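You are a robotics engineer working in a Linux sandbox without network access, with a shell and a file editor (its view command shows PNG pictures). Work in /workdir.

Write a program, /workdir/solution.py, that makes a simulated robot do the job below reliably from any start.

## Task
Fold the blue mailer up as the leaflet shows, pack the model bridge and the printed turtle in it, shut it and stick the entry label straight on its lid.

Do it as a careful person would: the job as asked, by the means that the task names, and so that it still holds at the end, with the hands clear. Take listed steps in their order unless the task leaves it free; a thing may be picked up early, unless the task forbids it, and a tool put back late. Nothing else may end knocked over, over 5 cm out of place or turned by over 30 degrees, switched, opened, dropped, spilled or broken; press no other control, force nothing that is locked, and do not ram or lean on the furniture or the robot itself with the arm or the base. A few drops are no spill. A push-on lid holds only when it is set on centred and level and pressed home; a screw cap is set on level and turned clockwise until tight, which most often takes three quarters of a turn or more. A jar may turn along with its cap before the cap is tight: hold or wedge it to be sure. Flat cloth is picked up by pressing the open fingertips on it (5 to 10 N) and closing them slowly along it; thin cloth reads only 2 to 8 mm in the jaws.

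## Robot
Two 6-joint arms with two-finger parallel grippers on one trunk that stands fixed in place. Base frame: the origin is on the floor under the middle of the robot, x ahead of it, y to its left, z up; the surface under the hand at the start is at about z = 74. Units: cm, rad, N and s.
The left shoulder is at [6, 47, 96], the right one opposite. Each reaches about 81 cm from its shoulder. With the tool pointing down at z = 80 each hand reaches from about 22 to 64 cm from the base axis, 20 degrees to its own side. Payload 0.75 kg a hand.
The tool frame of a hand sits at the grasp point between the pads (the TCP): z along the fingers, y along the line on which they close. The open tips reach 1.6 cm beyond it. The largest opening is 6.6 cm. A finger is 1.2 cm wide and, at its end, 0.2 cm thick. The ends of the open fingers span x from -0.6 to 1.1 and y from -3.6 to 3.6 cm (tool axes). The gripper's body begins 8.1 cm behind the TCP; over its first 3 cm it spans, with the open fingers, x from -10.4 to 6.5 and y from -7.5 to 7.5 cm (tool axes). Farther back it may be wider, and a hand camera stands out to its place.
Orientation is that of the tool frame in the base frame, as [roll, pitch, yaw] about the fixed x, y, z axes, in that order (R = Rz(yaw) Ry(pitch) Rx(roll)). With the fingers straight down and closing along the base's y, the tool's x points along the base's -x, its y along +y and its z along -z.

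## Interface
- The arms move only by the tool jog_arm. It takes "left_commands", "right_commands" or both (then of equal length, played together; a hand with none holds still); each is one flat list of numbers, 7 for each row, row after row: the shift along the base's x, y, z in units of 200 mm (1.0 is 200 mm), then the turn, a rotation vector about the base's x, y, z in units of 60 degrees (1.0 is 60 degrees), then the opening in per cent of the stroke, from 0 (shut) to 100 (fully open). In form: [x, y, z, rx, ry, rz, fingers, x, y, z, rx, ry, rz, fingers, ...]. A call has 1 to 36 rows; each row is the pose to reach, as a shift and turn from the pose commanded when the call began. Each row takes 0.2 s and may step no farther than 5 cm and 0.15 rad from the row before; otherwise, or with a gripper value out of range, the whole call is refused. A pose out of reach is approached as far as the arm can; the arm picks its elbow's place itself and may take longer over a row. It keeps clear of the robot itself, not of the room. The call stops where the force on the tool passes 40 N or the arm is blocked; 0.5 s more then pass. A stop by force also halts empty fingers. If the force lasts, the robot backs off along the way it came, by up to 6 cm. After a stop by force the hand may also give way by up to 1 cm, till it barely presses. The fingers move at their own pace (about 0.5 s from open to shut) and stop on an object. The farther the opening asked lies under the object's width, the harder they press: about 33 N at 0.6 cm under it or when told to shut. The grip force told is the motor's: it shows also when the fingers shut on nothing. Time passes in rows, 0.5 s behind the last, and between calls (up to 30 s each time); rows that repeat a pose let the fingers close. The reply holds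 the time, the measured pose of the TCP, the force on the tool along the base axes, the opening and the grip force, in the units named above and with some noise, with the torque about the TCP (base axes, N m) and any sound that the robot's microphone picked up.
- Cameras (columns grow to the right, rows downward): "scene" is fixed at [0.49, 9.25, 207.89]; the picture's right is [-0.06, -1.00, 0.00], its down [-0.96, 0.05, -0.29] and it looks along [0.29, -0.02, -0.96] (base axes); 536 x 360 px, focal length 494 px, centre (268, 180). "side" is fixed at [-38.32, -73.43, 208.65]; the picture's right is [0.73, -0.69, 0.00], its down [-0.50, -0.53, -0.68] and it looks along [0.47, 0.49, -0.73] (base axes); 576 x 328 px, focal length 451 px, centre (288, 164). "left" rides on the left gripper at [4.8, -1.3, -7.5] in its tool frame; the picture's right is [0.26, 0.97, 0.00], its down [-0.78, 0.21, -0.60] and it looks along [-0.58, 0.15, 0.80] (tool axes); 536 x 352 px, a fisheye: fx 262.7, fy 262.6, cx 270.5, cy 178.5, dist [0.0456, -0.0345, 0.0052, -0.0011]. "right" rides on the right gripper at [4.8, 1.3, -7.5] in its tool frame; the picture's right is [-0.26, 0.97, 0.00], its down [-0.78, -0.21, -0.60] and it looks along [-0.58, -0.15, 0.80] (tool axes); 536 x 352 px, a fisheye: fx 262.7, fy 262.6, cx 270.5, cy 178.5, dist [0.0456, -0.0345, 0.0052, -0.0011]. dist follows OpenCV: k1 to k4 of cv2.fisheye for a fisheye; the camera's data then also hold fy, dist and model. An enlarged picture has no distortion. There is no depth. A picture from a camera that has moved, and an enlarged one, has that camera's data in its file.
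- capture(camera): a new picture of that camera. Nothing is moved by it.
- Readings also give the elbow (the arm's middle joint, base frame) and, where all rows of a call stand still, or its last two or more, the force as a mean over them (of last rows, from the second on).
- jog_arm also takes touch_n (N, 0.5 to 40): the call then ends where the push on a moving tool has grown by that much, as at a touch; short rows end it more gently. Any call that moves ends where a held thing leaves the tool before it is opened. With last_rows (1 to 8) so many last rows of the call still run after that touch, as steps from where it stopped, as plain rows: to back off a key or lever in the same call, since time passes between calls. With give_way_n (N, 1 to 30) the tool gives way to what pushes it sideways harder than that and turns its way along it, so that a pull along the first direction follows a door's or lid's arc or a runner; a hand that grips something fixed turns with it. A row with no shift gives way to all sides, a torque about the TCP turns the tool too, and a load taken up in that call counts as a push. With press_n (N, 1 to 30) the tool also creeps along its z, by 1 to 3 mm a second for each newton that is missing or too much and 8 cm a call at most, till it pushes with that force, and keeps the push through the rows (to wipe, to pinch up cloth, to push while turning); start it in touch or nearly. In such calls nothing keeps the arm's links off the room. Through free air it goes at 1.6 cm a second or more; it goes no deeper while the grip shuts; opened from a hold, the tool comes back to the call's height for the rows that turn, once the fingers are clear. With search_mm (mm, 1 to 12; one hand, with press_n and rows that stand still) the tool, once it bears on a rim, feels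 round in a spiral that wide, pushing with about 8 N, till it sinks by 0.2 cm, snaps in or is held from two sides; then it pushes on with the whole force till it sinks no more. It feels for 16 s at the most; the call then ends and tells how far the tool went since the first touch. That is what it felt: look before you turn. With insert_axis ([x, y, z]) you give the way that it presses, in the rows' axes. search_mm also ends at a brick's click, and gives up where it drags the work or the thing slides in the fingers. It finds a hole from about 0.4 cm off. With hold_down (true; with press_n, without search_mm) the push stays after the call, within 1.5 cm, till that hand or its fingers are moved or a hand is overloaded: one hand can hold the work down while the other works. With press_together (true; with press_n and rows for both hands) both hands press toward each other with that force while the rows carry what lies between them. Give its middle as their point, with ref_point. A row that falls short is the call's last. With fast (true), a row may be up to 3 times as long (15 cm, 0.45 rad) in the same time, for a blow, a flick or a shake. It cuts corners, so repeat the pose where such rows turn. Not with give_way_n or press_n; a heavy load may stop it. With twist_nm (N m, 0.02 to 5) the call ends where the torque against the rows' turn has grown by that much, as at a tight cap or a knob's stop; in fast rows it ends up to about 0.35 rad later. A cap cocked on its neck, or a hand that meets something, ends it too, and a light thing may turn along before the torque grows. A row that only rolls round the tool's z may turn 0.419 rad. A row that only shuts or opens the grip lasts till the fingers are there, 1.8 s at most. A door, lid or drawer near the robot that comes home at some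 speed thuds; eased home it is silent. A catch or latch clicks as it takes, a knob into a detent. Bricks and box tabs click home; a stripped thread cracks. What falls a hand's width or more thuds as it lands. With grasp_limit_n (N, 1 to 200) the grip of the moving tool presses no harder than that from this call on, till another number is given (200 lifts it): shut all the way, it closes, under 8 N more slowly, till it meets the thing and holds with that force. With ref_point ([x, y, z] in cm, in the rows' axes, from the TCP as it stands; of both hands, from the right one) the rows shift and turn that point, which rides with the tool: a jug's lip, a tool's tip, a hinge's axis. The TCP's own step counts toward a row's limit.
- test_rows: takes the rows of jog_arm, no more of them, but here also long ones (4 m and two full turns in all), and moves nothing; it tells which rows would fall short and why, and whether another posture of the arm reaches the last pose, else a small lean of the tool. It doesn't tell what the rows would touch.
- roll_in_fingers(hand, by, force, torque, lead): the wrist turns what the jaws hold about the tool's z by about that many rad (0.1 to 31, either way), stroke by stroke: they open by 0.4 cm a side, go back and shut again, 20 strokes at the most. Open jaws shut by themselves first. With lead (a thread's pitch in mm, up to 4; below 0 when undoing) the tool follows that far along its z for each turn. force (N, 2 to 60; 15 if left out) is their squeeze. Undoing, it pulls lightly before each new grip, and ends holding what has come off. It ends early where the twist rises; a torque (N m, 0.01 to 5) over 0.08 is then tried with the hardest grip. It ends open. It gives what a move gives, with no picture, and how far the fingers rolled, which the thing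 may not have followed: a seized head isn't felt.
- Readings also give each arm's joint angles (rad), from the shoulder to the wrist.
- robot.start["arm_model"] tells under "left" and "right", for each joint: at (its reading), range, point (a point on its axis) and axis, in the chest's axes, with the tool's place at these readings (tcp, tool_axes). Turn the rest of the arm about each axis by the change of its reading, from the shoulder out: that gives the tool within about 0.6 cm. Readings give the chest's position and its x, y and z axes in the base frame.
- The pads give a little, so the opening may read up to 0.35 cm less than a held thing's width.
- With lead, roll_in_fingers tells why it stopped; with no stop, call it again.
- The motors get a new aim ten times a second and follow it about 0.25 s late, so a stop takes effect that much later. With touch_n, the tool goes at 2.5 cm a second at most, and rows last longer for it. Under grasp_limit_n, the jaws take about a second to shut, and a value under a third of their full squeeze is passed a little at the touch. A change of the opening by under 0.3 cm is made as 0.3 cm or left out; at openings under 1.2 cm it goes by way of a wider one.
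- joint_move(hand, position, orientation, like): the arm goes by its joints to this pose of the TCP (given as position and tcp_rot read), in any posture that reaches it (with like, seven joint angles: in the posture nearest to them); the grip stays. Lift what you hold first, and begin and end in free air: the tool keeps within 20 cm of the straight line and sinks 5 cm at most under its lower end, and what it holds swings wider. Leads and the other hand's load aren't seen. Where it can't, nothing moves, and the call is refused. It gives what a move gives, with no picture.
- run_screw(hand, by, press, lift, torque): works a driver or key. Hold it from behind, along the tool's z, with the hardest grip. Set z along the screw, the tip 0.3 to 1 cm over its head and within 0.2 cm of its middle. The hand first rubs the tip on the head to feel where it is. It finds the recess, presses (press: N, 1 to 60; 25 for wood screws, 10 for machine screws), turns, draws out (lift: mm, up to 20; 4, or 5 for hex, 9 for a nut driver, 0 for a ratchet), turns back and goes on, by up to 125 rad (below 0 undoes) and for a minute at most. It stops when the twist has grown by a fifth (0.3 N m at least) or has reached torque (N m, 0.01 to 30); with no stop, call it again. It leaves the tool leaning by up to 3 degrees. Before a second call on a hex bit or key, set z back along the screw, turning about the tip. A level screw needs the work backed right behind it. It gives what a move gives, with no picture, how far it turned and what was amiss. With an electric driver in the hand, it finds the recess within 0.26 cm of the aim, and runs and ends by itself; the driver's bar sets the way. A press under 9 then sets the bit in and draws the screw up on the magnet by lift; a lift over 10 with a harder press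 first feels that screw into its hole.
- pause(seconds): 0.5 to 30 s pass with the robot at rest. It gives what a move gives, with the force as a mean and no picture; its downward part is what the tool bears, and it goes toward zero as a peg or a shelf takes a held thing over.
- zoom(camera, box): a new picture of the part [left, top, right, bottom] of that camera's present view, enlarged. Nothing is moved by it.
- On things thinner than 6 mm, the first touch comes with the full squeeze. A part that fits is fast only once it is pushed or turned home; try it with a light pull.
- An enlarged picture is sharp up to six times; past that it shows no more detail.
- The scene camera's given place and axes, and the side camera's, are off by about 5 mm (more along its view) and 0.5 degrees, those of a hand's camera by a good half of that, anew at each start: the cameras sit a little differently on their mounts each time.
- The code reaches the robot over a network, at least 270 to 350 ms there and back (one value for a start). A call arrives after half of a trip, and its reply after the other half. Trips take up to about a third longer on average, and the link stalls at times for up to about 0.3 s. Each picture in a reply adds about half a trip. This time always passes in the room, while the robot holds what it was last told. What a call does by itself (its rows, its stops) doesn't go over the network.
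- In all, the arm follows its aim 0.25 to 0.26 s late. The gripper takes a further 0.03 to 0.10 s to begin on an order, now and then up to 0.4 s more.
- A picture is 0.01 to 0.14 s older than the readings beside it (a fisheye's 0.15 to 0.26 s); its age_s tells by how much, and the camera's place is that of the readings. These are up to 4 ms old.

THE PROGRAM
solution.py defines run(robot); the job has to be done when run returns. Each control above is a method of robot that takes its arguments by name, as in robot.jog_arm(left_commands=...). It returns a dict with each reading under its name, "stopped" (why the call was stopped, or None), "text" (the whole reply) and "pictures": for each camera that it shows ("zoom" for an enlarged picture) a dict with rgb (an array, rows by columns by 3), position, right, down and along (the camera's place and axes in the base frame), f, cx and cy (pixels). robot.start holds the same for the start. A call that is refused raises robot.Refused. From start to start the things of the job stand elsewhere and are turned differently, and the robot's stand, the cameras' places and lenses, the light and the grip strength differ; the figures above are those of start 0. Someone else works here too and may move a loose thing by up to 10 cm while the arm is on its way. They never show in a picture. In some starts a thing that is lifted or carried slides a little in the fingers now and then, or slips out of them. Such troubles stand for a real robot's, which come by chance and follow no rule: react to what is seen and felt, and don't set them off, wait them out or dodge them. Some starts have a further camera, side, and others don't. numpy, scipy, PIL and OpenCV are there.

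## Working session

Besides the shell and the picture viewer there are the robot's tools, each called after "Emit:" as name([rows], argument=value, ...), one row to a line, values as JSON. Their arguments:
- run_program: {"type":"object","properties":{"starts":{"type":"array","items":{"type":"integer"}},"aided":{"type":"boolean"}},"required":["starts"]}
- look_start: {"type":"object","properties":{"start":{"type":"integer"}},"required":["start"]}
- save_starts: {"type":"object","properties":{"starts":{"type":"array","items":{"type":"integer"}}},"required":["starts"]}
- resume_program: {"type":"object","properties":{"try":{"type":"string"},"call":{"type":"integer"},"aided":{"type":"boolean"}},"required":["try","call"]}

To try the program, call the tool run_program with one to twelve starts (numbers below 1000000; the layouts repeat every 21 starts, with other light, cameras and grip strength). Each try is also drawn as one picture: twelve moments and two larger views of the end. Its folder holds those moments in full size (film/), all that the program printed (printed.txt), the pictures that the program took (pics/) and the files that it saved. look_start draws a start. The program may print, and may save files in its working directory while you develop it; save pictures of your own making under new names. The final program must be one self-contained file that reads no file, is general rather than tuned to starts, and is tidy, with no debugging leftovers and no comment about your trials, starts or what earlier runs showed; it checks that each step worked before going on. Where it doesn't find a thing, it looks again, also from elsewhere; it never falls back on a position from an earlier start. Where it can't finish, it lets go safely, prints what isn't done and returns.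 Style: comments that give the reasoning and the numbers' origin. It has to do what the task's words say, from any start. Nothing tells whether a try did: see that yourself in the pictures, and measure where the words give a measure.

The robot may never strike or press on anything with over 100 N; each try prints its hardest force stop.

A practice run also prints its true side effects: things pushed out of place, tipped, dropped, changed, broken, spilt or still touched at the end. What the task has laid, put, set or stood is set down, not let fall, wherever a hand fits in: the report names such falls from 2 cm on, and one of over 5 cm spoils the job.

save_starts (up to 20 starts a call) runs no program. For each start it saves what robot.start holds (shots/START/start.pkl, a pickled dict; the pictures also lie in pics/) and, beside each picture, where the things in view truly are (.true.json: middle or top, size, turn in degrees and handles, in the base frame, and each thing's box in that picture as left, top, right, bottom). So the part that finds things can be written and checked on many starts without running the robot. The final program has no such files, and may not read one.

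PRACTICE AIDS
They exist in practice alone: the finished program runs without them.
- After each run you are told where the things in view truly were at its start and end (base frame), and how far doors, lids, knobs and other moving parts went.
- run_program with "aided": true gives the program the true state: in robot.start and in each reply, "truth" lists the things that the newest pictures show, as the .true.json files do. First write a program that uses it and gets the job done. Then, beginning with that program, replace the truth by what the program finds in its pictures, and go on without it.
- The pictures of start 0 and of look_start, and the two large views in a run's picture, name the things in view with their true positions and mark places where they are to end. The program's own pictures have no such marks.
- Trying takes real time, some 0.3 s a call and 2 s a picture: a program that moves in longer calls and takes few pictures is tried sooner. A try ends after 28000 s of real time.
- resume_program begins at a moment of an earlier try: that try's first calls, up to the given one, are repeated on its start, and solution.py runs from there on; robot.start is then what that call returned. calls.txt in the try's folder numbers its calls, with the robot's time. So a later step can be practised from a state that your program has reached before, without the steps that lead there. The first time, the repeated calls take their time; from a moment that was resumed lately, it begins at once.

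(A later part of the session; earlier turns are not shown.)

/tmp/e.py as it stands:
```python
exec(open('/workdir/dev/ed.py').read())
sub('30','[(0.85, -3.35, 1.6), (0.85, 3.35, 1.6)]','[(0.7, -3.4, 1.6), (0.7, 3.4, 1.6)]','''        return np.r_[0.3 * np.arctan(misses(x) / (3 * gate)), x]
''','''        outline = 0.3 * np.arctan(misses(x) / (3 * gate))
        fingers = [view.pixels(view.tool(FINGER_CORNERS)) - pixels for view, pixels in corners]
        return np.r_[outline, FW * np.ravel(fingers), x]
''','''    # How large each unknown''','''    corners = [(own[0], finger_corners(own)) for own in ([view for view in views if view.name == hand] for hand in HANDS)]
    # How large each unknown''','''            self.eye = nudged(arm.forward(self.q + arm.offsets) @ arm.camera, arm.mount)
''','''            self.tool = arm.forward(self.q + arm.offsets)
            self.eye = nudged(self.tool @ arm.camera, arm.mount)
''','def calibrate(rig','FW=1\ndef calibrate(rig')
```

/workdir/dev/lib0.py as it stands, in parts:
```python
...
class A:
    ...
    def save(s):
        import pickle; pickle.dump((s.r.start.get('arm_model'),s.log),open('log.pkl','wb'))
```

```bash
cd /workdir && cat src/60_job* dev/dev.py dev/e.py; cat sum.sh tr.sh dryall.sh dev/ed.py
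```

```text
# ---------------------------------------------------------------- the job

class Job(Bench):
    """The leaflet's steps. Each is looked at afterwards, and made again if it has not worked."""

    label_way = None                      # from which side and how steeply the hand takes the label

    def angle(self, *creases):
        return sum(self.mailer.folds[name] for name in creases)

    def stage(self, worker, moves, folds=None):
        return Stage(worker, moves, {**self.mailer.folds, **(folds or {})})

    def until(self, done, step, failure, tries=3):
        for _ in range(tries):
            if done():
                return
            try:
                step()
            except Trouble as trouble:
                print(f"Once more: {trouble}.")
                self.stand_back()
                self.look()
        if not done():
            raise Trouble(failure)

    def fold(self, worker, skill, expected, later=(), held=False):
        """Make room for a fold, make it, and see what came of it."""
        for _ in range(3):
            self.bring(self.stage(worker, skill()), later, OTHER[worker] if held else None)
            if self.approach(worker, skill()[0]):
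                self.perform(worker, skill()[1:])
                self.look(expected)
                return
        raise Trouble("the mailer does not lie still")

    def better_hand(self, *skills):
        """The hand that has more room to work with."""
        def room(hand):
            stages = [self.stage(hand, skill()) for skill in skills]
            return min(1.5, *(margin(self, [stage], best_place(self, [stage])) for stage in stages))

        return max(HANDS, key=room)

    def back_wall(self):
        def swing():
            self.until(lambda: self.angle(wing) > 13,
                       lambda: self.fold(hand, lift_wing, {wing: 24}, [self.stage(hand, raise_back_wall())]),
                       "the lid's wing does not come off the table", 4)
            self.fold(hand, lambda: raise_back_wall(self.angle(wing)),
                      {"back wall": 88, "lid": -52, "front wall": 15, wing: 20, "left back ear": -45, "right back ear": -45})

        hand = self.better_hand(lift_wing, raise_back_wall)
        wing = hand + " lid wing"
        self.until(lambda: self.angle("back wall") > 70, swing, "the back wall does not stay up")

    def front_wall(self):
        hand = self.better_hand(raise_front_wall)
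        self.until(lambda: self.angle("front wall") > 60,
                   lambda: self.fold(hand, raise_front_wall, {"front wall": 85, "left front ear": -12, "right front ear": -12}),
                   "the front wall does not stay up")

    def ears(self, hand):
        later = [self.stage(hand, skill()) for skill in (fold_front_ear, lift_side, raise_side, roll_side, lock_side)]
        for skill, ear in ((fold_back_ear, hand + " back ear"), (fold_front_ear, hand + " front ear")):
            self.until(lambda: self.angle(ear) > 72, lambda: self.fold(hand, skill, {ear: 88}, later, True),
                       f"the {ear} does not stay in")

    def side_wall(self, hand):
        def roll():
            self.until(lambda: self.angle(outer, top, inner) > 13,
                       lambda: self.fold(hand, lift_side, {inner: 20}, [raising, rolling], True),
                       f"the {hand} side flap does not come off the table", 4)
            self.until(lambda: self.angle(outer) > 30, lambda: self.fold(hand, raise_side, {outer: 45}, [rolling], True),
                       f"the {hand} side wall does not stay up")
            first, *rest = roll_side(self.angle(outer), self.angle(top, inner))
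            self.bring(self.stage(hand, [first, *rest, *righting, *lock_side()]), holder=OTHER[hand])
            if self.approach(hand, first):
                self.perform(hand, rest)
                if not 0.5 < self.rig[hand].read_gap < 1.6:
                    self.perform(hand, release_side())
                    raise Trouble(f"the {hand} side wall is not in the fingers")
                self.let_go()
                self.perform(hand, righting + lock_side() + release_side())
                self.look({**home, "back wall": 89})

        outer, top, inner = home = {f"{hand} {part}": 90 for part in ("outer wall", "wall top", "inner wall")}
        righting = [] if self.locked else right_back_wall()
        raising, rolling = self.stage(hand, raise_side()), self.stage(hand, roll_side() + righting + lock_side(), {outer: 45})
        clicks = self.rig.clicks
        self.until(lambda: self.angle(outer) > 75 and self.angle(top, inner) > 150, roll, f"the {hand} side wall springs open", 4)
        self.until(lambda: self.rig.clicks > clicks, lambda: self.fold(hand, press_ridge, {}, held=True),
                   f"the {hand} side wall's tab does not click")
        self.lock(home)

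    def lock(self, folds):
        """From now on these creases cannot move."""
        self.mailer = self.mailer.folded(folds)
        self.locked |= set(folds)

    def pack(self, toy):
        def places():
            self.look()
            return [self.mailer.frame @ toy.place @ Frame(R=rz(turn)) for turn in (0, 180)]

        def packed():
            self.park()
            middle, area = toy_patch(self.view("scene", self.mailer.frame.p, 25), toy)
            return area > 4 and self.in_box(middle)

        def put_in():
            self.toys[toy.name] = self.search(toy.name, lambda view: find_toy(view, toy))
            if not self.grip_for(toy, places()):
                self.set_aside(toy, self.mailer.shape.points)
                self.park()
            self.carry(toy, places)

        self.let_go()
        self.until(packed, put_in, f"the {toy.name} is not in the box")

    def wing(self, hand):
        name = hand + " lid wing"
        self.until(lambda: self.angle(name) > 82,
                   lambda: self.fold(hand, lambda: fold_wing(self.angle("lid")), {name: 91, "lid": self.angle("lid") - 5}, held=True),
                   f"the {name} does not stay in")

    def tuck(self):
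        self.until(lambda: self.angle("tuck flap") > 42,
                   lambda: self.fold("right", lambda: crease_tuck(self.angle("lid")), {"tuck flap": 56, "lid": -45}, held=True),
                   "the tuck flap does not take a crease")

    def plan_label(self):
        """Choose the way to take the label; one that the box has already been placed for is not changed lightly."""
        def worth(way):
            stage = Stage("right", take_label(*way))
            points = self.label(stage.points)
            spare = min(1.2, stage.ease(self.rig, self.label), room.distance(points) - 0.4, points[:, 2].min() - TABLE_Z,
                        leeway(self.rig["right"], stage.nearest["right"].placed(self.label)))
            return spare - 0.02 * way[1] - 0.005 * abs(way[0] - 45) + 0.3 * (way == self.label_way)

        self.look_at_label(self.view("scene", self.label.p, 30))
        room = Shape([PLATFORM, self.leaflet])
        self.label_way = max(itertools.product((-20, 0, 20, 45, 60), range(17, 66, 8)), key=worth)

    def labelling(self, before=()):
        """The stage for laying the label, which also leaves the hand room to take it from the feeder."""
        moves = [*before, *(move.within(LABEL_ON_LID) for move in lay_label(self.label_way[0]) + rub_label())]
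        return Stage("right", moves, self.mailer.folds, self.label(Stage("right", take_label(*self.label_way)).points))

    def lid(self):
        def shut():
            if self.angle("lid") < 0:                 # else the lid is in the way of a hold on the front wall
                self.park()
                self.plan_label()
                self.bring(self.labelling(hold_rim() + shut_lid(self.angle("lid"))), holder="left")
                self.let_go()
                self.look()
            if self.approach("right", Move(shut_lid(self.angle("lid"))[0].work, hold_rim()[0].hold)):
                self.perform("right", hold_rim() + shut_lid(self.angle("lid"))[1:])
                self.park()
                self.look({"lid": 91, "tuck flap": 88})

        self.until(lambda: self.angle("lid") > 84, shut, "the lid does not stay shut")
        self.lock({"lid": 91})

    def label_on_lid(self):
        self.park()
        self.look()
        place = self.mailer.frame @ LABEL_ON_LID
        return label_in(self.view("scene", place.p, 18), place)

    def stick_label(self):
        def take():
            self.plan_label()
            if margin(self, [self.labelling()], self.mailer.frame) < 0:
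                self.bring(self.labelling())
                self.park()
                self.look()
            first, *rest = take_label(*self.label_way)
            self.travel({"right": first.work[0].placed(self.label)})
            self.perform("right", rest, self.label)
            self.label_held = True

        def lay():
            if not self.label_held:
                take()
            side = self.label_way[0]
            unhidden = self.mailer
            if not any(self.approach("right", lay_label(side)[0].within(LABEL_ON_LID)) for _ in range(3)):
                raise Trouble("the mailer does not lie still")
            if apart(unhidden.frame, self.mailer.frame) < 0.8:            # then the look without hands was the truer one
                self.mailer = unhidden
            held = self.rig["right"].pose.tool @ label_grip(side, 0).tool.inv()
            slip = label_in(self.view("scene", held.p, 18), held)
            self.label_held = False
            if not slip:
                raise Trouble("the label is not in the fingers")
            if apart(slip, Frame()) < 1.6:            # picture and grip each err by about 1.5 degrees
                slip = Frame(R=rz(slip.yaw / 2))
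            self.perform("right", lay_label(side, slip)[1:], self.mailer.frame @ LABEL_ON_LID)

        self.until(self.label_on_lid, lay, "the label is not on the lid")
        first, *rest = (move.within(LABEL_ON_LID @ self.label_on_lid()) for move in rub_label())
        self.approach("right", first)
        self.perform("right", rest)
        stuck = self.label_on_lid()
        if not stuck or abs(stuck.yaw) > 6:
            raise Trouble("the label does not lie straight on the lid")

    def make_room_to_pack(self):
        self.lock({"front wall": 90, "back wall": 90})
        down = [Pose(toy.place.p + z * UP, axes(turn), toy.width) for toy, turn in zip(TOYS, (-90, 180)) for z in (0.5, 8)]
        self.bring(self.stage("left", [Move([pose.mirrored() for pose in down])]), holder="right")

    def steps(self):
        return [("find everything", self.survey),
                ("fold the back wall up", self.back_wall),
                ("fold the front wall up", self.front_wall),
                *((f"fold the {hand} ears in", functools.partial(self.ears, hand)) for hand in HANDS),
                *((f"fold and lock the {hand} side wall", functools.partial(self.side_wall, hand)) for hand in HANDS[::-1]),
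                ("bring the box within reach", self.make_room_to_pack),
                *((f"pack the {toy.name}", functools.partial(self.pack, toy)) for toy in TOYS),
                ("fold the lid's left wing", functools.partial(self.wing, "left")),
                ("crease the tuck flap", self.tuck),
                ("fold the lid's right wing", functools.partial(self.wing, "right")),
                ("shut the lid", self.lid),
                ("stick the label on", self.stick_label)]


def run(robot):
    job = Job(robot)
    steps = job.steps()
    try:
        while steps:
            steps[0][1]()
            del steps[0]
    except (Trouble, robot.Refused) as trouble:
        print(f"Stopped, because {trouble}. Not done: {'; '.join(name for name, _ in steps)}.")
        with contextlib.suppress(Trouble, robot.Refused):
            job.stand_back()
    else:
        print("The mailer is folded, packed, shut and labelled.")

import pickle, base64, zlib, time, traceback, sys
np.set_printoptions(suppress=True,precision=1,linewidth=200)
DRY=globals().get('DRY',False)
LOG=sys.stdout if DRY else open('log.txt','w',buffering=1)
TRACE=open('trace.txt','w',buffering=1)
def log(*a): print(*a,file=LOG); print(*a,file=TRACE)
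def ab(n): return 'lid' if n=='lid' else ''.join(w[0] for w in n.split())
class Counter:
    def __init__(s,robot,n=0): s._r=robot; s.n=n; s.T={}; s.fresh={}; s.clock=0; s.pics=[]
    def __getattr__(s,k):
        f=getattr(s._r,k)
        if k in('start','Refused') or not callable(f): return f
        def g(**kw):
            s.n+=1; r=f(**kw); s.clock=r.get('clock',s.clock)
            if k=='jog_arm':
                s.fresh={}; t=' '.join(l for l in r['text'].split('\n') if not l.startswith(("left_", "right_", "chest", "clock", "left joints", "right joints", "stops so"))).strip()
                if t and not DRY: log('  !!',s.n,t[:130].replace('the force on the tool passed its limit','FORCE').split('(the readings')[0])
            else:
                for t in r.get('truth',[]): s.T[t['name']]=s.fresh[t['name']]=t
            return r
        return g
class _P(pickle.Pickler):
    def persistent_id(s,o):
        if isinstance(o,Counter): return 'robot'
        if isinstance(o,type) and globals().get(o.__name__) is o and o.__module__==Counter.__module__: return o.__name__
def mark(name,robot,obj):
    with open('state_%s.pkl'%name,'wb') as f: f.write(b'%d\n'%robot.n); _P(f).dump(obj)
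def restore(robot):
    import io
    f=io.BytesIO(zlib.decompress(base64.b64decode(RESUME))); robot.n=int(f.readline())
    u=pickle.Unpickler(f); u.persistent_load=lambda k: robot if k=='robot' else globals()[k]
    return u.load()
Arm.doubt=.3; Bench.label_held=False
def fs(F): return '(%.1f %.1f %.0f)'%(*F.p[:2],F.yaw)
def wrapm(cls,name,after):
    old=getattr(cls,name)
    def f(s,*a,**k):
        r=old(s,*a,**k); after(s,r,*a,**k); return r
    setattr(cls,name,f)
LOOKLOG=[]
def spy(job):
    R=job.robot; G=globals(); fit=G['fit_mailer']; last={}
    def on_view(s,v,*a): v.call=R.n; v.arms={h:(s.rig[h].q.copy(),s.rig[h].read_gap) for h in HANDS}
    wrapm(Bench,'view',on_view)
    def fit2(views,m,loose,doubts):
        t=time.process_time(); r=m if DRY else fit(views,m,loose,doubts); last.update(t=time.process_time()-t,loose=loose,doubts=doubts,ag=agreement(views[0],r))
        fr=lambda m:((*m.frame.p[:2],m.frame.yaw),m.folds)
        if not DRY:
            with open('looks.pkl','ab') as f: pickle.dump(dict(views=[(v.name,v.call,v.arms) for v in views],guess=fr(m),fit=fr(r),loose=loose,doubts=doubts,truth=dict(R.fresh),K=getattr(job,'K',None) and (job.K.p,job.K.R),cal=({h:(job.rig[h].offsets,job.rig[h].mount) for h in HANDS},job.rig.scene_mount)),f)
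        return r
    G['fit_mailer']=fit2
    def on_look(s,r,expected=None,*a,**k):
        m=R.fresh.get('blue mailer'); M=s.mailer; txt=''; bad=last['ag']<.8
        if m:
            T=on_table(*m['centre'][:2],m['yaw'])
            if not hasattr(s,'K'): s.K=M.frame@T.inv()
            e=(s.K@T).inv()@M.frame; txt='e(%.1f %.1f %.0f)'%(*e.p[:2],e.yaw)+(' TILT %d'%m['tilt'] if m['tilt']>1 else ''); bad|=np.abs(e.p).max()>.35 or abs(e.yaw)>2 or m['tilt']>1
        for n in PANELS:
            t=R.fresh.get('blue mailer '+n,{}).get('now'); a=M.folds[n]; off=t is not None and abs(t-a)>(25 if 'wing' in n and a<50 else 14); bad|=off
            if n in (expected or()) or off: txt+=' %s=%.0f'%(ab(n),a)+('' if t is None else '/%.0f'%t)+'*'*int(off)
        line='  %s %d %s a%.2f %s'%('L' if expected else 'l',R.n,fs(M.frame),last['ag'],txt)
        log(line) if expected or bad else print(line,file=TRACE)
    wrapm(Bench,'look',on_look)
    wrapm(Bench,'drag',lambda s,r,g: log('  drag',R.n,fs(g),'got',fs(s.mailer.frame)))
    wrapm(Bench,'slide',lambda s,r,h,g: log('  slide',R.n,fs(g),'got',fs(s.mailer.frame)))
    wrapm(Bench,'carry',lambda s,r,t,p,**k: log('  carried',R.n,t.name,fs(s.toys[t.name]) if t.name in s.toys else 'box'))
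    li=G['label_in']
    def li2(v,f): r=li(v,f); log('  label_in',R.n,r and fs(r)); return r
    G['label_in']=li2
    def on_move(s,ok,paths,**k):
        F=job.mailer.frame if job.mailer else Frame()
        print('    m',R.n,sys._getframe(2).f_code.co_name,' | '.join('%s %s e%s F%s g%.1f'%(h[0],F.inv()(s[h].target.p),F.R.T@(s[h].pose.p-s[h].target.p),np.round(F.R.T@s[h].force).astype(int),s[h].read_gap) for h in HANDS if h in paths or s[h].push.any()),file=TRACE)
    wrapm(Rig,'move',on_move)
    def keep(*a,**k):
        if DRY: return
        import io
        j=copy.copy(job); j.mailer=job.mailer and Mailer(job.mailer.frame,job.mailer.folds); f=io.BytesIO(); f.write(b'%d\n'%R.n); _P(f).dump(j)
        with open('states.pkl','ab') as g: pickle.dump((R.n,getattr(job,'step',0),zlib.compress(f.getvalue())),g)
    wrapm(Rig,'move',keep); wrapm(Bench,'look',keep)
    G['print']=lambda *a,file=None,**k: __import__('builtins').print(*a,file=file,**k) if file else log('  P',R.n,*a)

def snap(job,name,point,size,tag):
    cam=job.cameras[name]
    if name in HANDS: cam.q=job.rig[name].q
    cam.place(); v=job.view(name,np.asarray(point,float),size); cv2.imwrite('v%s.png'%tag,np.uint8(v.rgb[...,::-1]))
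def steps(robot,job,stop=99):
    t0=time.time()
    for i,(name,step) in enumerate(job.steps()):
        if RESUME and i<=int(FROM.split('_')[0]) or i>stop: continue
        job.step=i
        try: step()
        except Exception as e:
            log('FAIL',i,name,robot.n,repr(e),' < '.join('%s:%d'%(f.name,f.lineno) for f in traceback.extract_tb(e.__traceback__)[:0:-1] if f.name not in('f','until','<lambda>'))); return False
        mark(i,robot,job); log('== %d: call %d, %.0f s sim, %.0f real'%(i,robot.n,robot.clock,time.time()-t0))
    return True
def begin(robot):
    if not RESUME and not DRY: pickle.dump(robot.start,open('start.pkl','wb'))
    robot=Counter(robot); job=restore(robot) if RESUME else Job(robot); spy(job); return robot,job
def truth(job,tag,side='left',pic=True):
    R=job.robot; R.fresh.clear(); p=job.mailer.frame((SIDE[side]*8,0,3))
    snap(job,'scene',p,14,tag)
    log('  T',R.n,tag,' '.join('%s=%.0f'%(ab(n[12:]),t['now']) for n,t in R.fresh.items() if 'now' in t and OTHER[side] not in n and ab(n[12:]) not in('llw','rlw','lid','tf')),'tilt',R.fresh.get('blue mailer',{}).get('tilt'))
def where(job,tag,size=24,names=('lid','tuck flap','front wall')):
    R=job.robot; R.fresh.clear(); snap(job,'scene',job.mailer.frame((0,0,5)),size,tag); m=R.fresh['blue mailer']; T=job.mailer.frame.inv()@job.K@on_table(*m['centre'][:2],m['yaw'])
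    log('  W',R.n,tag,fs(T),'tilt',m['tilt'],' '.join('%s=%.0f'%(ab(n),R.fresh.get('blue mailer '+n,{}).get('now',-99)) for n in names))
@functools.lru_cache(None)
def _sdf():
    chart, flat = Chart((-30, -20), (30, 35), 40), Mailer(Frame()); mask = chart.drawn(flat.slabs.values())
    return chart,(cv2.distanceTransform(1 - mask, cv2.DIST_L2, 0) - cv2.distanceTransform(mask, cv2.DIST_L2, 0)) / chart.scale
def tiperr(v,F):
    chart,beyond=_sdf(); px,out=v.card_edges(); eye=v.eye; d=lambda px: sample(beyond, chart.cells(F.inv()(v.points(px, TABLE_Z + CARD))))
    g=np.linalg.norm(v.points(px + out, TABLE_Z) - v.points(px, TABLE_Z), axis=1); k=(np.abs(d(px))<1.5)&(g<.5)&(d(px+out)-d(px)>.6*g); px,g=px[k],g[k]
    def f(x): v.eye=nudged(eye,x*[1,1,1,.05,.05,.05]); return np.r_[np.arctan((d(px)/g+.45)/2)*2,x]
    x=least_squares(f,np.zeros(6),lambda x:approx_fprime(x,f,.01)).x; m1=np.median(np.abs(f(x))); tip=v.tool(TIP)
    return 'n%d m%.2f true-believed %s rot %s'%(len(px),m1,np.round(F.R.T@(v.eye(eye.inv()(tip))-tip),2).tolist(),np.degrees(F.R.T@to_rotvec(v.eye.R@eye.R.T)))
def run(robot):
    steps(*begin(robot))
#!/bin/bash
# sum.sh RUN: one line per start, then its irregularities
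cd /workdir/runs
for d in $1_start*; do f=$d/log.txt; echo "## ${d#*_} d$(grep -c ' drag' $f) s$(grep -c '  slide' $f) L$(grep -c '  L ' $f) $(tail -1 $f | cut -c1-220)"; grep -E '^  (!!|P) ' $f | grep -v 'heard: click$' | cut -c3-110 | head -${2:-6}; done
#!/bin/bash
awk -v a=$2 -v b=$3 '$2>=a && $2<=b' /workdir/runs/$1/trace.txt | sed 's/  */ /g; s/\[ /[/g; s/ \]/]/g; s/\. / /g; s/\.\]/]/g; s/perform/p/; s/-0\([] ]\)/0\1/g' | cut -c1-170
#!/bin/bash
cd /workdir; export OMP_NUM_THREADS=1
L=${@:-$(seq 0 20)}
[ -z "$SHOW" ] && echo $L | tr ' ' '\n' | xargs -P 2 -I{} sh -c 'python3 dev/dry.py {} > /tmp/dry_{}.txt 2>&1'
for s in $L; do f=/tmp/dry_$s.txt; echo "$s: d$(grep -c ' drag' $f) s$(grep -c '  slide' $f) c$(grep -c carried $f) r$(grep -c 'Once more' $f) $(tail -1 $f | cut -c1-200 | sed 's/== 14: /OK /') $(grep 'Once more' $f | head -1 | cut -c18-)"; done
def sub(p,*pairs):
    p=p if p.startswith('/') else __import__('glob').glob('/workdir/src/%s*.py'%p)[0]
    s=open(p).read()
    for a,b in zip(pairs[::2],pairs[1::2]):
        assert a in s,(p,a); s=s.replace(a,b,1)
    open(p,'w').write(s)
def cut(p,a,b,new):
    p=p if p.startswith('/') else __import__('glob').glob('/workdir/src/%s*.py'%p)[0]
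    s=open(p).read(); i=s.index(a); j=s.index(b,i) if b else len(s); open(p,'w').write(s[:i]+new+s[j:])
```

```bash
cd /workdir && cat dev/st.py dev/reg.py | head -70; for d in runs/099_* runs/100_* runs/102_*; do grep -A1 '!! .*stopped' $d/trace.txt | grep -v '^--' | sed 's/  */ /g; s/\[ /[/g; s/ \]/]/g; s/\. / /g; s/\.\]/]/g' | cut -c1-150 | sed "s/^/${d#runs/} /" | head -6; done | head -90
```

```text
import io,zlib,pickle
def states(name):
    f=open('/workdir/runs/%s/states.pkl'%name,'rb')
    while 1:
        try: n,i,b=pickle.load(f)
        except EOFError: return
        g=io.BytesIO(zlib.decompress(b)); g.readline(); u=pickle.Unpickler(g); u.persistent_load=lambda k: None if k=='robot' else globals()[k]
        yield n,u.load()
def state(name,call): return next(j for n,j in states(name) if n>=call)
import glob,pickle,sys,time
exec(''.join(open(f).read() for f in sorted(glob.glob('/workdir/src/*.py'))))
np.set_printoptions(suppress=True,precision=1,linewidth=200)
LAY=pickle.load(open('/workdir/dev/lay.pkl','rb'))
def W(**k):
    names={''.join(w[0] for w in n.split()):n for n in PANELS}; names['lid']='lid'
    return {names[a]:v for a,v in k.items()}
def bench(k):
    class R: start=pickle.load(open(f'/workdir/shots/{k}/start.pkl','rb'))
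    b=Job(R); l=LAY[k]; b.table=ConvexHull(l['table']); b.leaflet=l['leaflet']; b.search=lambda *a:on_table(*l['label'])@Frame((0,0,7.5)); b.look_at_label(None); b.mailer=Mailer(on_table(36,3,-90)); return b
BW=W(bw=88,lid=-52,lbe=-45,rbe=-45,fw=15); WL={**BW,**W(fw=88)}; BOX=W(bw=90,fw=90,lbe=90,rbe=90,lfe=90,rfe=90,row=90,rwt=90,riw=90,low=90,lwt=90,liw=90,lid=-55)
def stages():
    g=grip_front_wall(); S={'wing':('left',lift_wing(),{}),'back':('left',raise_back_wall(),{}),'wingR':('right',lift_wing(),{}),'backR':('right',raise_back_wall(),{})}
    for h in HANDS:
        c=h[0].upper(); S['front'+c]=(h,raise_front_wall(),BW)
        for n,f in(('be',fold_back_ear),('fe',fold_front_ear),('lift',lift_side),('raise',raise_side)): S[n+c]=(h,g+f(),WL)
        S['roll'+c]=(h,g+roll_side()+lock_side()+press_ridge(),WL); S['w'+c]=(h,g+fold_wing(-55),BOX)
    S['tuck']=('right',g+crease_tuck(-57),BOX); S['shut']=('right',hold_rim()+shut_lid(-55),BOX)
    return S
def why(b,worker,moves,F,top=6):
    out={}
    for i,m in enumerate(moves):
        for h,ps in m.paths(worker).items():
            for j,p in enumerate(ps):
                T=p.placed(F).tool; a=b.rig[h]; q,sp=a.inverse(T); st=np.minimum(q-a.range[:,0],a.range[:,1]-q); pts=T(hand_shape(h,round(p.gap)).points)
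                c={'reach':sp-.7,'j%d'%st.argmin():10*(st.min()-.06),'sing':10*(q[4]-.1)}
                c['cmd']=leeway(a,p.placed(F))
                for n,part in zip(('plat','leaf','feed','label'),b.room.parts): c[n]=SH(part).distance(pts)-.4
                for n,v in c.items():
                    k=('W' if h==worker else 'H')+n
                    if v<out.get(k,(9,))[0]: out[k]=(v,i,j)
    return ' '.join('%s%.1f@%d.%d'%(k,*v) for k,v in sorted(out.items(),key=lambda kv:kv[1])[:top] if v[0]<2.2)
_S={}
def SH(p):
    k=p.tobytes()
    if k not in _S: _S[k]=Shape([p])
    return _S[k]
def fs(F): return '(%.0f %.0f %.0f)'%(*F.p[:2],F.yaw)
def report(name,spec,ks,verbose=True):
    st=Stage(*spec); o=[]
    for k in ks:
        b=B(k); F=best_place(b,[st]); m=margin(b,[st],F); o.append(m)
        if verbose and m<2: print('  ',name,k,fs(F),'%.1f'%m,why(b,*spec[:2],F),flush=True)
    if not verbose: print(name,np.minimum(o,2.2),flush=True)
B=functools.lru_cache(None)(bench)
if __name__=='__main__':
    ks=[int(a) for a in sys.argv[1:] if a.isdigit()] or range(21); ns=[a for a in sys.argv[1:] if not a.isdigit()]
    for n,spec in stages().items():
        if not ns or n in ns: report(n,spec,ks)
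def variant(fn,*pairs):
    import inspect
    s=''.join(open(f).read() for f in sorted(glob.glob('/workdir/src/4*.py'))); i=s.index('def %s('%fn); s=s[i:s.index('\n\n\n',i)]
    for a,b in zip(pairs[::2],pairs[1::2]):
        assert a in s,a; s=s.replace(a,b)
    G=dict(globals()); exec(s,G); return G[fn]
def selfgap(moves,worker='right'):
    last={}; out=(9,); low=(9,)
    for i,m in enumerate(moves):
        P=m.paths(worker); n=max(map(len,P.values()))
        for j in range(n):
            for h,ps in P.items(): last[h]=ps[min(j*len(ps)//n,len(ps)-1)]
100_start10  !! 275 stopped in row 4 (right hand): the held thing left the tool; the commanded pose is now the measured one
100_start10  m 276 f r [8.5 0.7 0.8] e[-0.1 -0 0.1] F[-2 0 -1] g0.8
100_start10  !! 291 stopped in row 5 (left hand): FORCE at 40 N 
100_start10  m 291 f l [2.9 -6.1 8.4] e[0 0 0] F[-5 -1 2] g0.0
100_start10  !! 351 stopped in row 18 (left hand): FORCE at 40 N 
100_start10  m 352 f r [1.8 -4.8 3.4] e[1.3 1 -1.1] F[-2 4 4] g0.2
100_start12  !! 390 stopped in row 2 (right hand): FORCE at 40 N 
100_start12  m 390 f r [2.8 -4.7 3] e[0 0 0] F[0 -1 1] g1.1
100_start16  !! 303 stopped in row 5 (right hand): FORCE at 40 N 
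100_start16  m 303 f r [-4.1 -4.7 6.9] e[0 0 0] F[6 -3 3] g0.0
100_start16  !! 396 stopped in row 2 (right hand): FORCE at 40 N 
100_start16  m 396 f r [2.8 -4.8 3] e[0 0 0] F[1 -1 0] g1.1
100_start17  !! 266 stopped in row 6 (right hand): FORCE at 44 N 
100_start17  m 266 f l [-1.8 -11.4 14.9] e[0 0 0] F[-5 -3 2] g0.0 | r [6.8 -9.7 12.4] e[0 0 0] F[6 -4 -1] g4.8
100_start18  !! 372 stopped in row 14 (left hand): the held thing left the tool; the commanded pose is now the measured one
100_start18  m 372 f l [-32.5 2.6 8.3] e[0 0 0] F[0 0 1] g0.0
100_start18  !! 430 stopped in row 2 (right hand): FORCE at 40 N 
100_start18  m 430 f r [2.7 -4.7 3.1] e[0 0 0] F[-1 1 -1] g1.1
100_start24  !! 324 stopped in row 2 (right hand): FORCE at 40 N 
100_start24  m 324 f r [2.9 -4.7 3] e[0 0 0] F[-1 0 2] g1.1
100_start26  !! 369 stopped in row 21 (right hand): the held thing left the tool; the commanded pose is now the measured one
100_start26  m 370 f r [7.8 0.7 1.1] e[0.1 -0.1 -0.3] F[-3 0 4] g2.5
100_start26  !! 392 stopped in row 4 (right hand): FORCE at 46 N 
100_start26  m 392 f l [2 -8.8 13.5] e[0 0 0] F[0 -4 2] g0.0 | r [9.9 -4.1 11.5] e[0 0 0] F[7 0 0] g4.2
100_start26  !! 394 stopped in row 3 (right hand): FORCE at 49 N 
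100_start26  m 394 f l [3.7 -11 16.1] e[0 0 0] F[1 -1 0] g1.5 | r [12 -6.2 13.3] e[0 0 0] F[4 -1 2] g3.9
100_start28  !! 386 stopped in row 6 (left hand): FORCE at 43 N 
100_start28  m 386 f l [-7.8 -7.9 12.4] e[0 0 0] F[-3 -6 1] g3.8 | r [0.7 -11 15.1] e[0 0 0] F[2 -1 2] g0.0
100_start28  !! 388 stopped in row 4 (left hand): FORCE at 46 N 
100_start28  m 388 f l [-7.7 -12.3 14.2] e[0 0 0] F[-2 -5 1] g4.0 | r [1.7 -15.2 17.7] e[0 0 0] F[5 -2 1] g1.5
102_start41  !! 234 stopped in row 10 (right hand): the held thing left the tool; the commanded pose is now the measured one
102_start41  m 235 f l [10.3 -1.9 7.3] e[0 0.4 1.2] F[1 0 4] g0.0
102_start42  !! 256 stopped in row 36 (left hand): the arm was blocked (hand on the robot's body); the commanded pose is now the measured one
102_start42  m 256 f l [-0.6 -4 12.2] e[0 0 0] F[-4 1 4] g0.9
102_start42  !! 309 stopped in row 21 (left hand): the held thing left the tool; the commanded pose is now the measured one
102_start42  m 310 f l [-7.8 0.7 1.1] e[0 -0 -0.1] F[1 0 4] g2.5
102_start42  !! 423 stopped in row 24 (right hand): FORCE at 47 N 
102_start42  m 424 f l [-2.4 -4.9 3.4] e[-0.1 0.3 0.2] F[1 2 25] g0.2
102_start45  !! 326 stopped in row 17 (left hand): FORCE at 42 N 
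102_start45  m 326 f l [5.7 -3.3 14.8] e[0 0 0] F[-1 0 7] g0.0
102_start45  !! 368 stopped in row 8 (left hand): FORCE at 49 N 
102_start45  m 368 f l [2.8 -3.7 13.2] e[0 0 0] F[2 0 7] g0.0
102_start45  !! 412 stopped in row 7 (left hand): FORCE at 49 N 
102_start45  m 412 f l [2.2 -3.3 13] e[0 0 0] F[1 -1 8] g0.0
102_start46  !! 292 stopped in row 21 (right hand): the held thing left the tool; the commanded pose is now the measured one
102_start46  m 293 f r [7.8 0.7 1.1] e[0.1 0 -0.3] F[-2 1 3] g2.4
102_start46  !! 294 stopped in row 4 (right hand): the held thing left the tool; the commanded pose is now the measured one
102_start46  m 295 f r [8.5 0.7 0.8] e[-0 -0 -0.2] F[-8 5 0] g0.8
102_start46  !! 402 stopped in row 21 (left hand): the held thing left the tool; the commanded pose is now the measured one
102_start46  m 403 f l [-7.8 0.7 1.1] e[0 -0.3 -0.8] F[6 4 2] g2.3
102_start47  !! 53 stopped in row 2 (left hand): the held thing left the tool; the commanded pose is now the measured one
102_start47  m 53 f l [21.1 12.1 2.6] e[0 0 0] F[0 1 0] g0.0
102_start47  !! 59 stopped in row 1 (left hand): FORCE at 40 N 
102_start47  m 59 f l [20.2 13.3 0.4] e[0 0 0] F[0 0 0] g4.9
102_start48  !! 238 stopped in row 4 (right hand): the held thing left the tool; the commanded pose is now the measured one
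102_start48  m 239 f r [8.5 0.7 0.8] e[0.1 0 0.2] F[0 0 0] g0.8
102_start48  !! 339 stopped in row 2 (right hand): FORCE at 40 N 
102_start48  m 339 f r [2.7 -4.9 3] e[0 0 0] F[1 0 2] g1.2
102_start50  !! 306 stopped in row 4 (left hand): the held thing left the tool; the commanded pose is now the measured one
102_start50  m 307 f l [-8.5 0.7 0.8] e[0.1 0.2 0.5] F[2 2 0] g0.8
102_start51  !! 48 stopped in row 1 (left hand): the held thing left the tool; the commanded pose is now the measured one
102_start51  m 49 f l [-33 -11.3 0.4] e[-0 0 -0] F[1 2 8] g3.7
102_start51  !! 51 stopped in row 1 (left hand): the held thing left the tool; the commanded pose is now the measured one
102_start51  m 51 f l [-33.5 -11 2.4] e[0 0 0] F[1 1 0] g0.0
102_start51  !! 277 stopped in row 35 (left hand): the arm was blocked (hand on the robot's body); the commanded pose is now the measured one
102_start51  m 277 f l [-0.7 -4 12.3] e[0 0 0] F[-4 -1 0] g0.9
102_start55  !! 240 stopped in row 2 (left hand): FORCE at 40 N 
102_start55  m 240 f l [-3.1 -4.7 2.4] e[0 0 0] F[0 1 0] g1.2
102_start55  !! 241 stopped in row 23 (left hand): the arm was blocked; the commanded pose is now the measured one
102_start55  m 241 f l [-4.8 -2.7 8] e[0 0 0] F[-5 -4 -2] g4.1
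102_start55  !! 243 stopped in row 3 (left hand): FORCE at 46 N 
102_start55  m 243 f l [-4.9 -1.2 4.5] e[0 0 0] F[-2 0 0] g5.2
```

```bash
cd /workdir && python3 - <<'E'
from PIL import Image
a=Image.open('start0/pics/000_side.png'); b=Image.open('start0/pics/000_scene.png')
print(a.size,b.size)
a=a.resize((a.width*2,a.height*2),Image.LANCZOS); b=b.resize((b.width*2,b.height*2),Image.LANCZOS)
m=Image.new('RGB',(max(a.width,b.width),a.height+b.height)); m.paste(a,(0,0)); m.paste(b,(0,a.height)); m.save('/tmp/v.png')
E
grep -n -i 'refus\|Refused' runs/102_start51/log.txt runs/102_start51/calls.txt | cut -c1-300 | head; tail -22 runs/102_start51/trace.txt | cut -c1-220
```

```text
(576, 328) (536, 360)
    m 567 f l [-8.3 -0.   6.3] e[ 0.  -0.3 -0.2] F[ 0 -3 18] g0.0 | r [-0.5 -0.9  8.4] e[ 0.2  0.2 -0.1] F[-9  1  0] g4.5
    m 568 f l [-8.3 -0.   6.3] e[-0.1 -0.2 -0.2] F[ 0 -3 17] g0.0 | r [-0.5 -1.3  6.7] e[0.1 0.4 0.2] F[0 0 6] g4.7
    m 569 f l [-8.3 -0.   6.3] e[-0.1 -0.2 -0.2] F[ 1 -3 18] g0.0 | r [-0.5 -3.9  6.3] e[ 0.6  1.1 -0.4] F[0 2 6] g4.8
    m 570 f l [-8.3 -0.   6.3] e[-0.1 -0.1 -0.1] F[ 0 -1 17] g0.0 | r [-0.5 -5.7  6.1] e[ 0.4 -0.2 -0.3] F[ 5 -2 12] g4.7
    m 571 f l [-11.2  -0.    8.3] e[ 0.  -0.1 -0. ] F[ 2  8 -5] g0.0 | r [-0.5 -5.7  6.1] e[ 0.4 -0.3 -0.3] F[ 5 -1 14] g4.7
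    m 572 f r [-0.5 -5.7 13. ] e[ 0.  0. -0.] F[ 1  0 -5] g4.7
    m 573 f l [-48.4 -23.2  22. ] e[ 0.  -0.1 -0. ] F[-1  4  1] g0.0 | r [49.6 -3.2 22. ] e[-0.1 -0.1  0. ] F[ 0  0 -4] g4.7
  L 574 (39.9 -1.8 -101) a0.98 e(0.1 0.0 -0) lid=93 tf=88
== 13: call 574, 1295 s sim, 1928 real
  l 575 (39.9 -1.8 -101) a0.98 e(0.1 0.0 -0)
  label_in 576 None
    m 579 f r [37.1  7.4  8.9] e[-0.  -0.1  0.1] F[ 2 -2  4] g2.9
    m 580 f r [34.2 10.9  7.5] e[ 0.1 -0.1 -0.1] F[ 1 -3  0] g2.9
    m 581 f r [34.1 10.5  7.6] e[0.  0.2 0.1] F[1 2 2] g0.0
    m 582 f r [33.7  4.6 10.3] e[-0.1  0.2  0.1] F[ 0  2 -6] g0.0
  !! 583 right hand out of reach, approached as far as the arm can: row 3 (row 3: the arm would meet the robot's body; short by 0.9 cm and 
    m 583 f l [-7.2  3.7 12. ] e[-34.9 -22.5   8.5] F[ 0 -4 -1] g0.0 | r [36.9  1.4 11.9] e[0. 0. 0.] F[ 1  1 -8] g0.0
  P 583 Once more: a hand was stopped on its way.
    m 585 f l [-42.1 -18.8  20.5] e[-35.8 -23.7   9.1] F[ 6  0 -2] g3.5
  !! 586 right hand out of reach, approached as far as the arm can: row 9 (row 9: the arm would meet the robot's body; short by 0.6 cm and 
    m 586 f l [-48.2 -22.9  22. ] e[-35.4 -24.    8.8] F[ 5  1 -1] g3.5 | r [39.5  0.4 16.8] e[0. 0. 0.] F[-2  1 -1] g0.0
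FAIL 14 stick the label on 586 Trouble('a hand was stopped on its way') travel:1734 < park:1745 < stand_back:1800 < stick_label:2149
```

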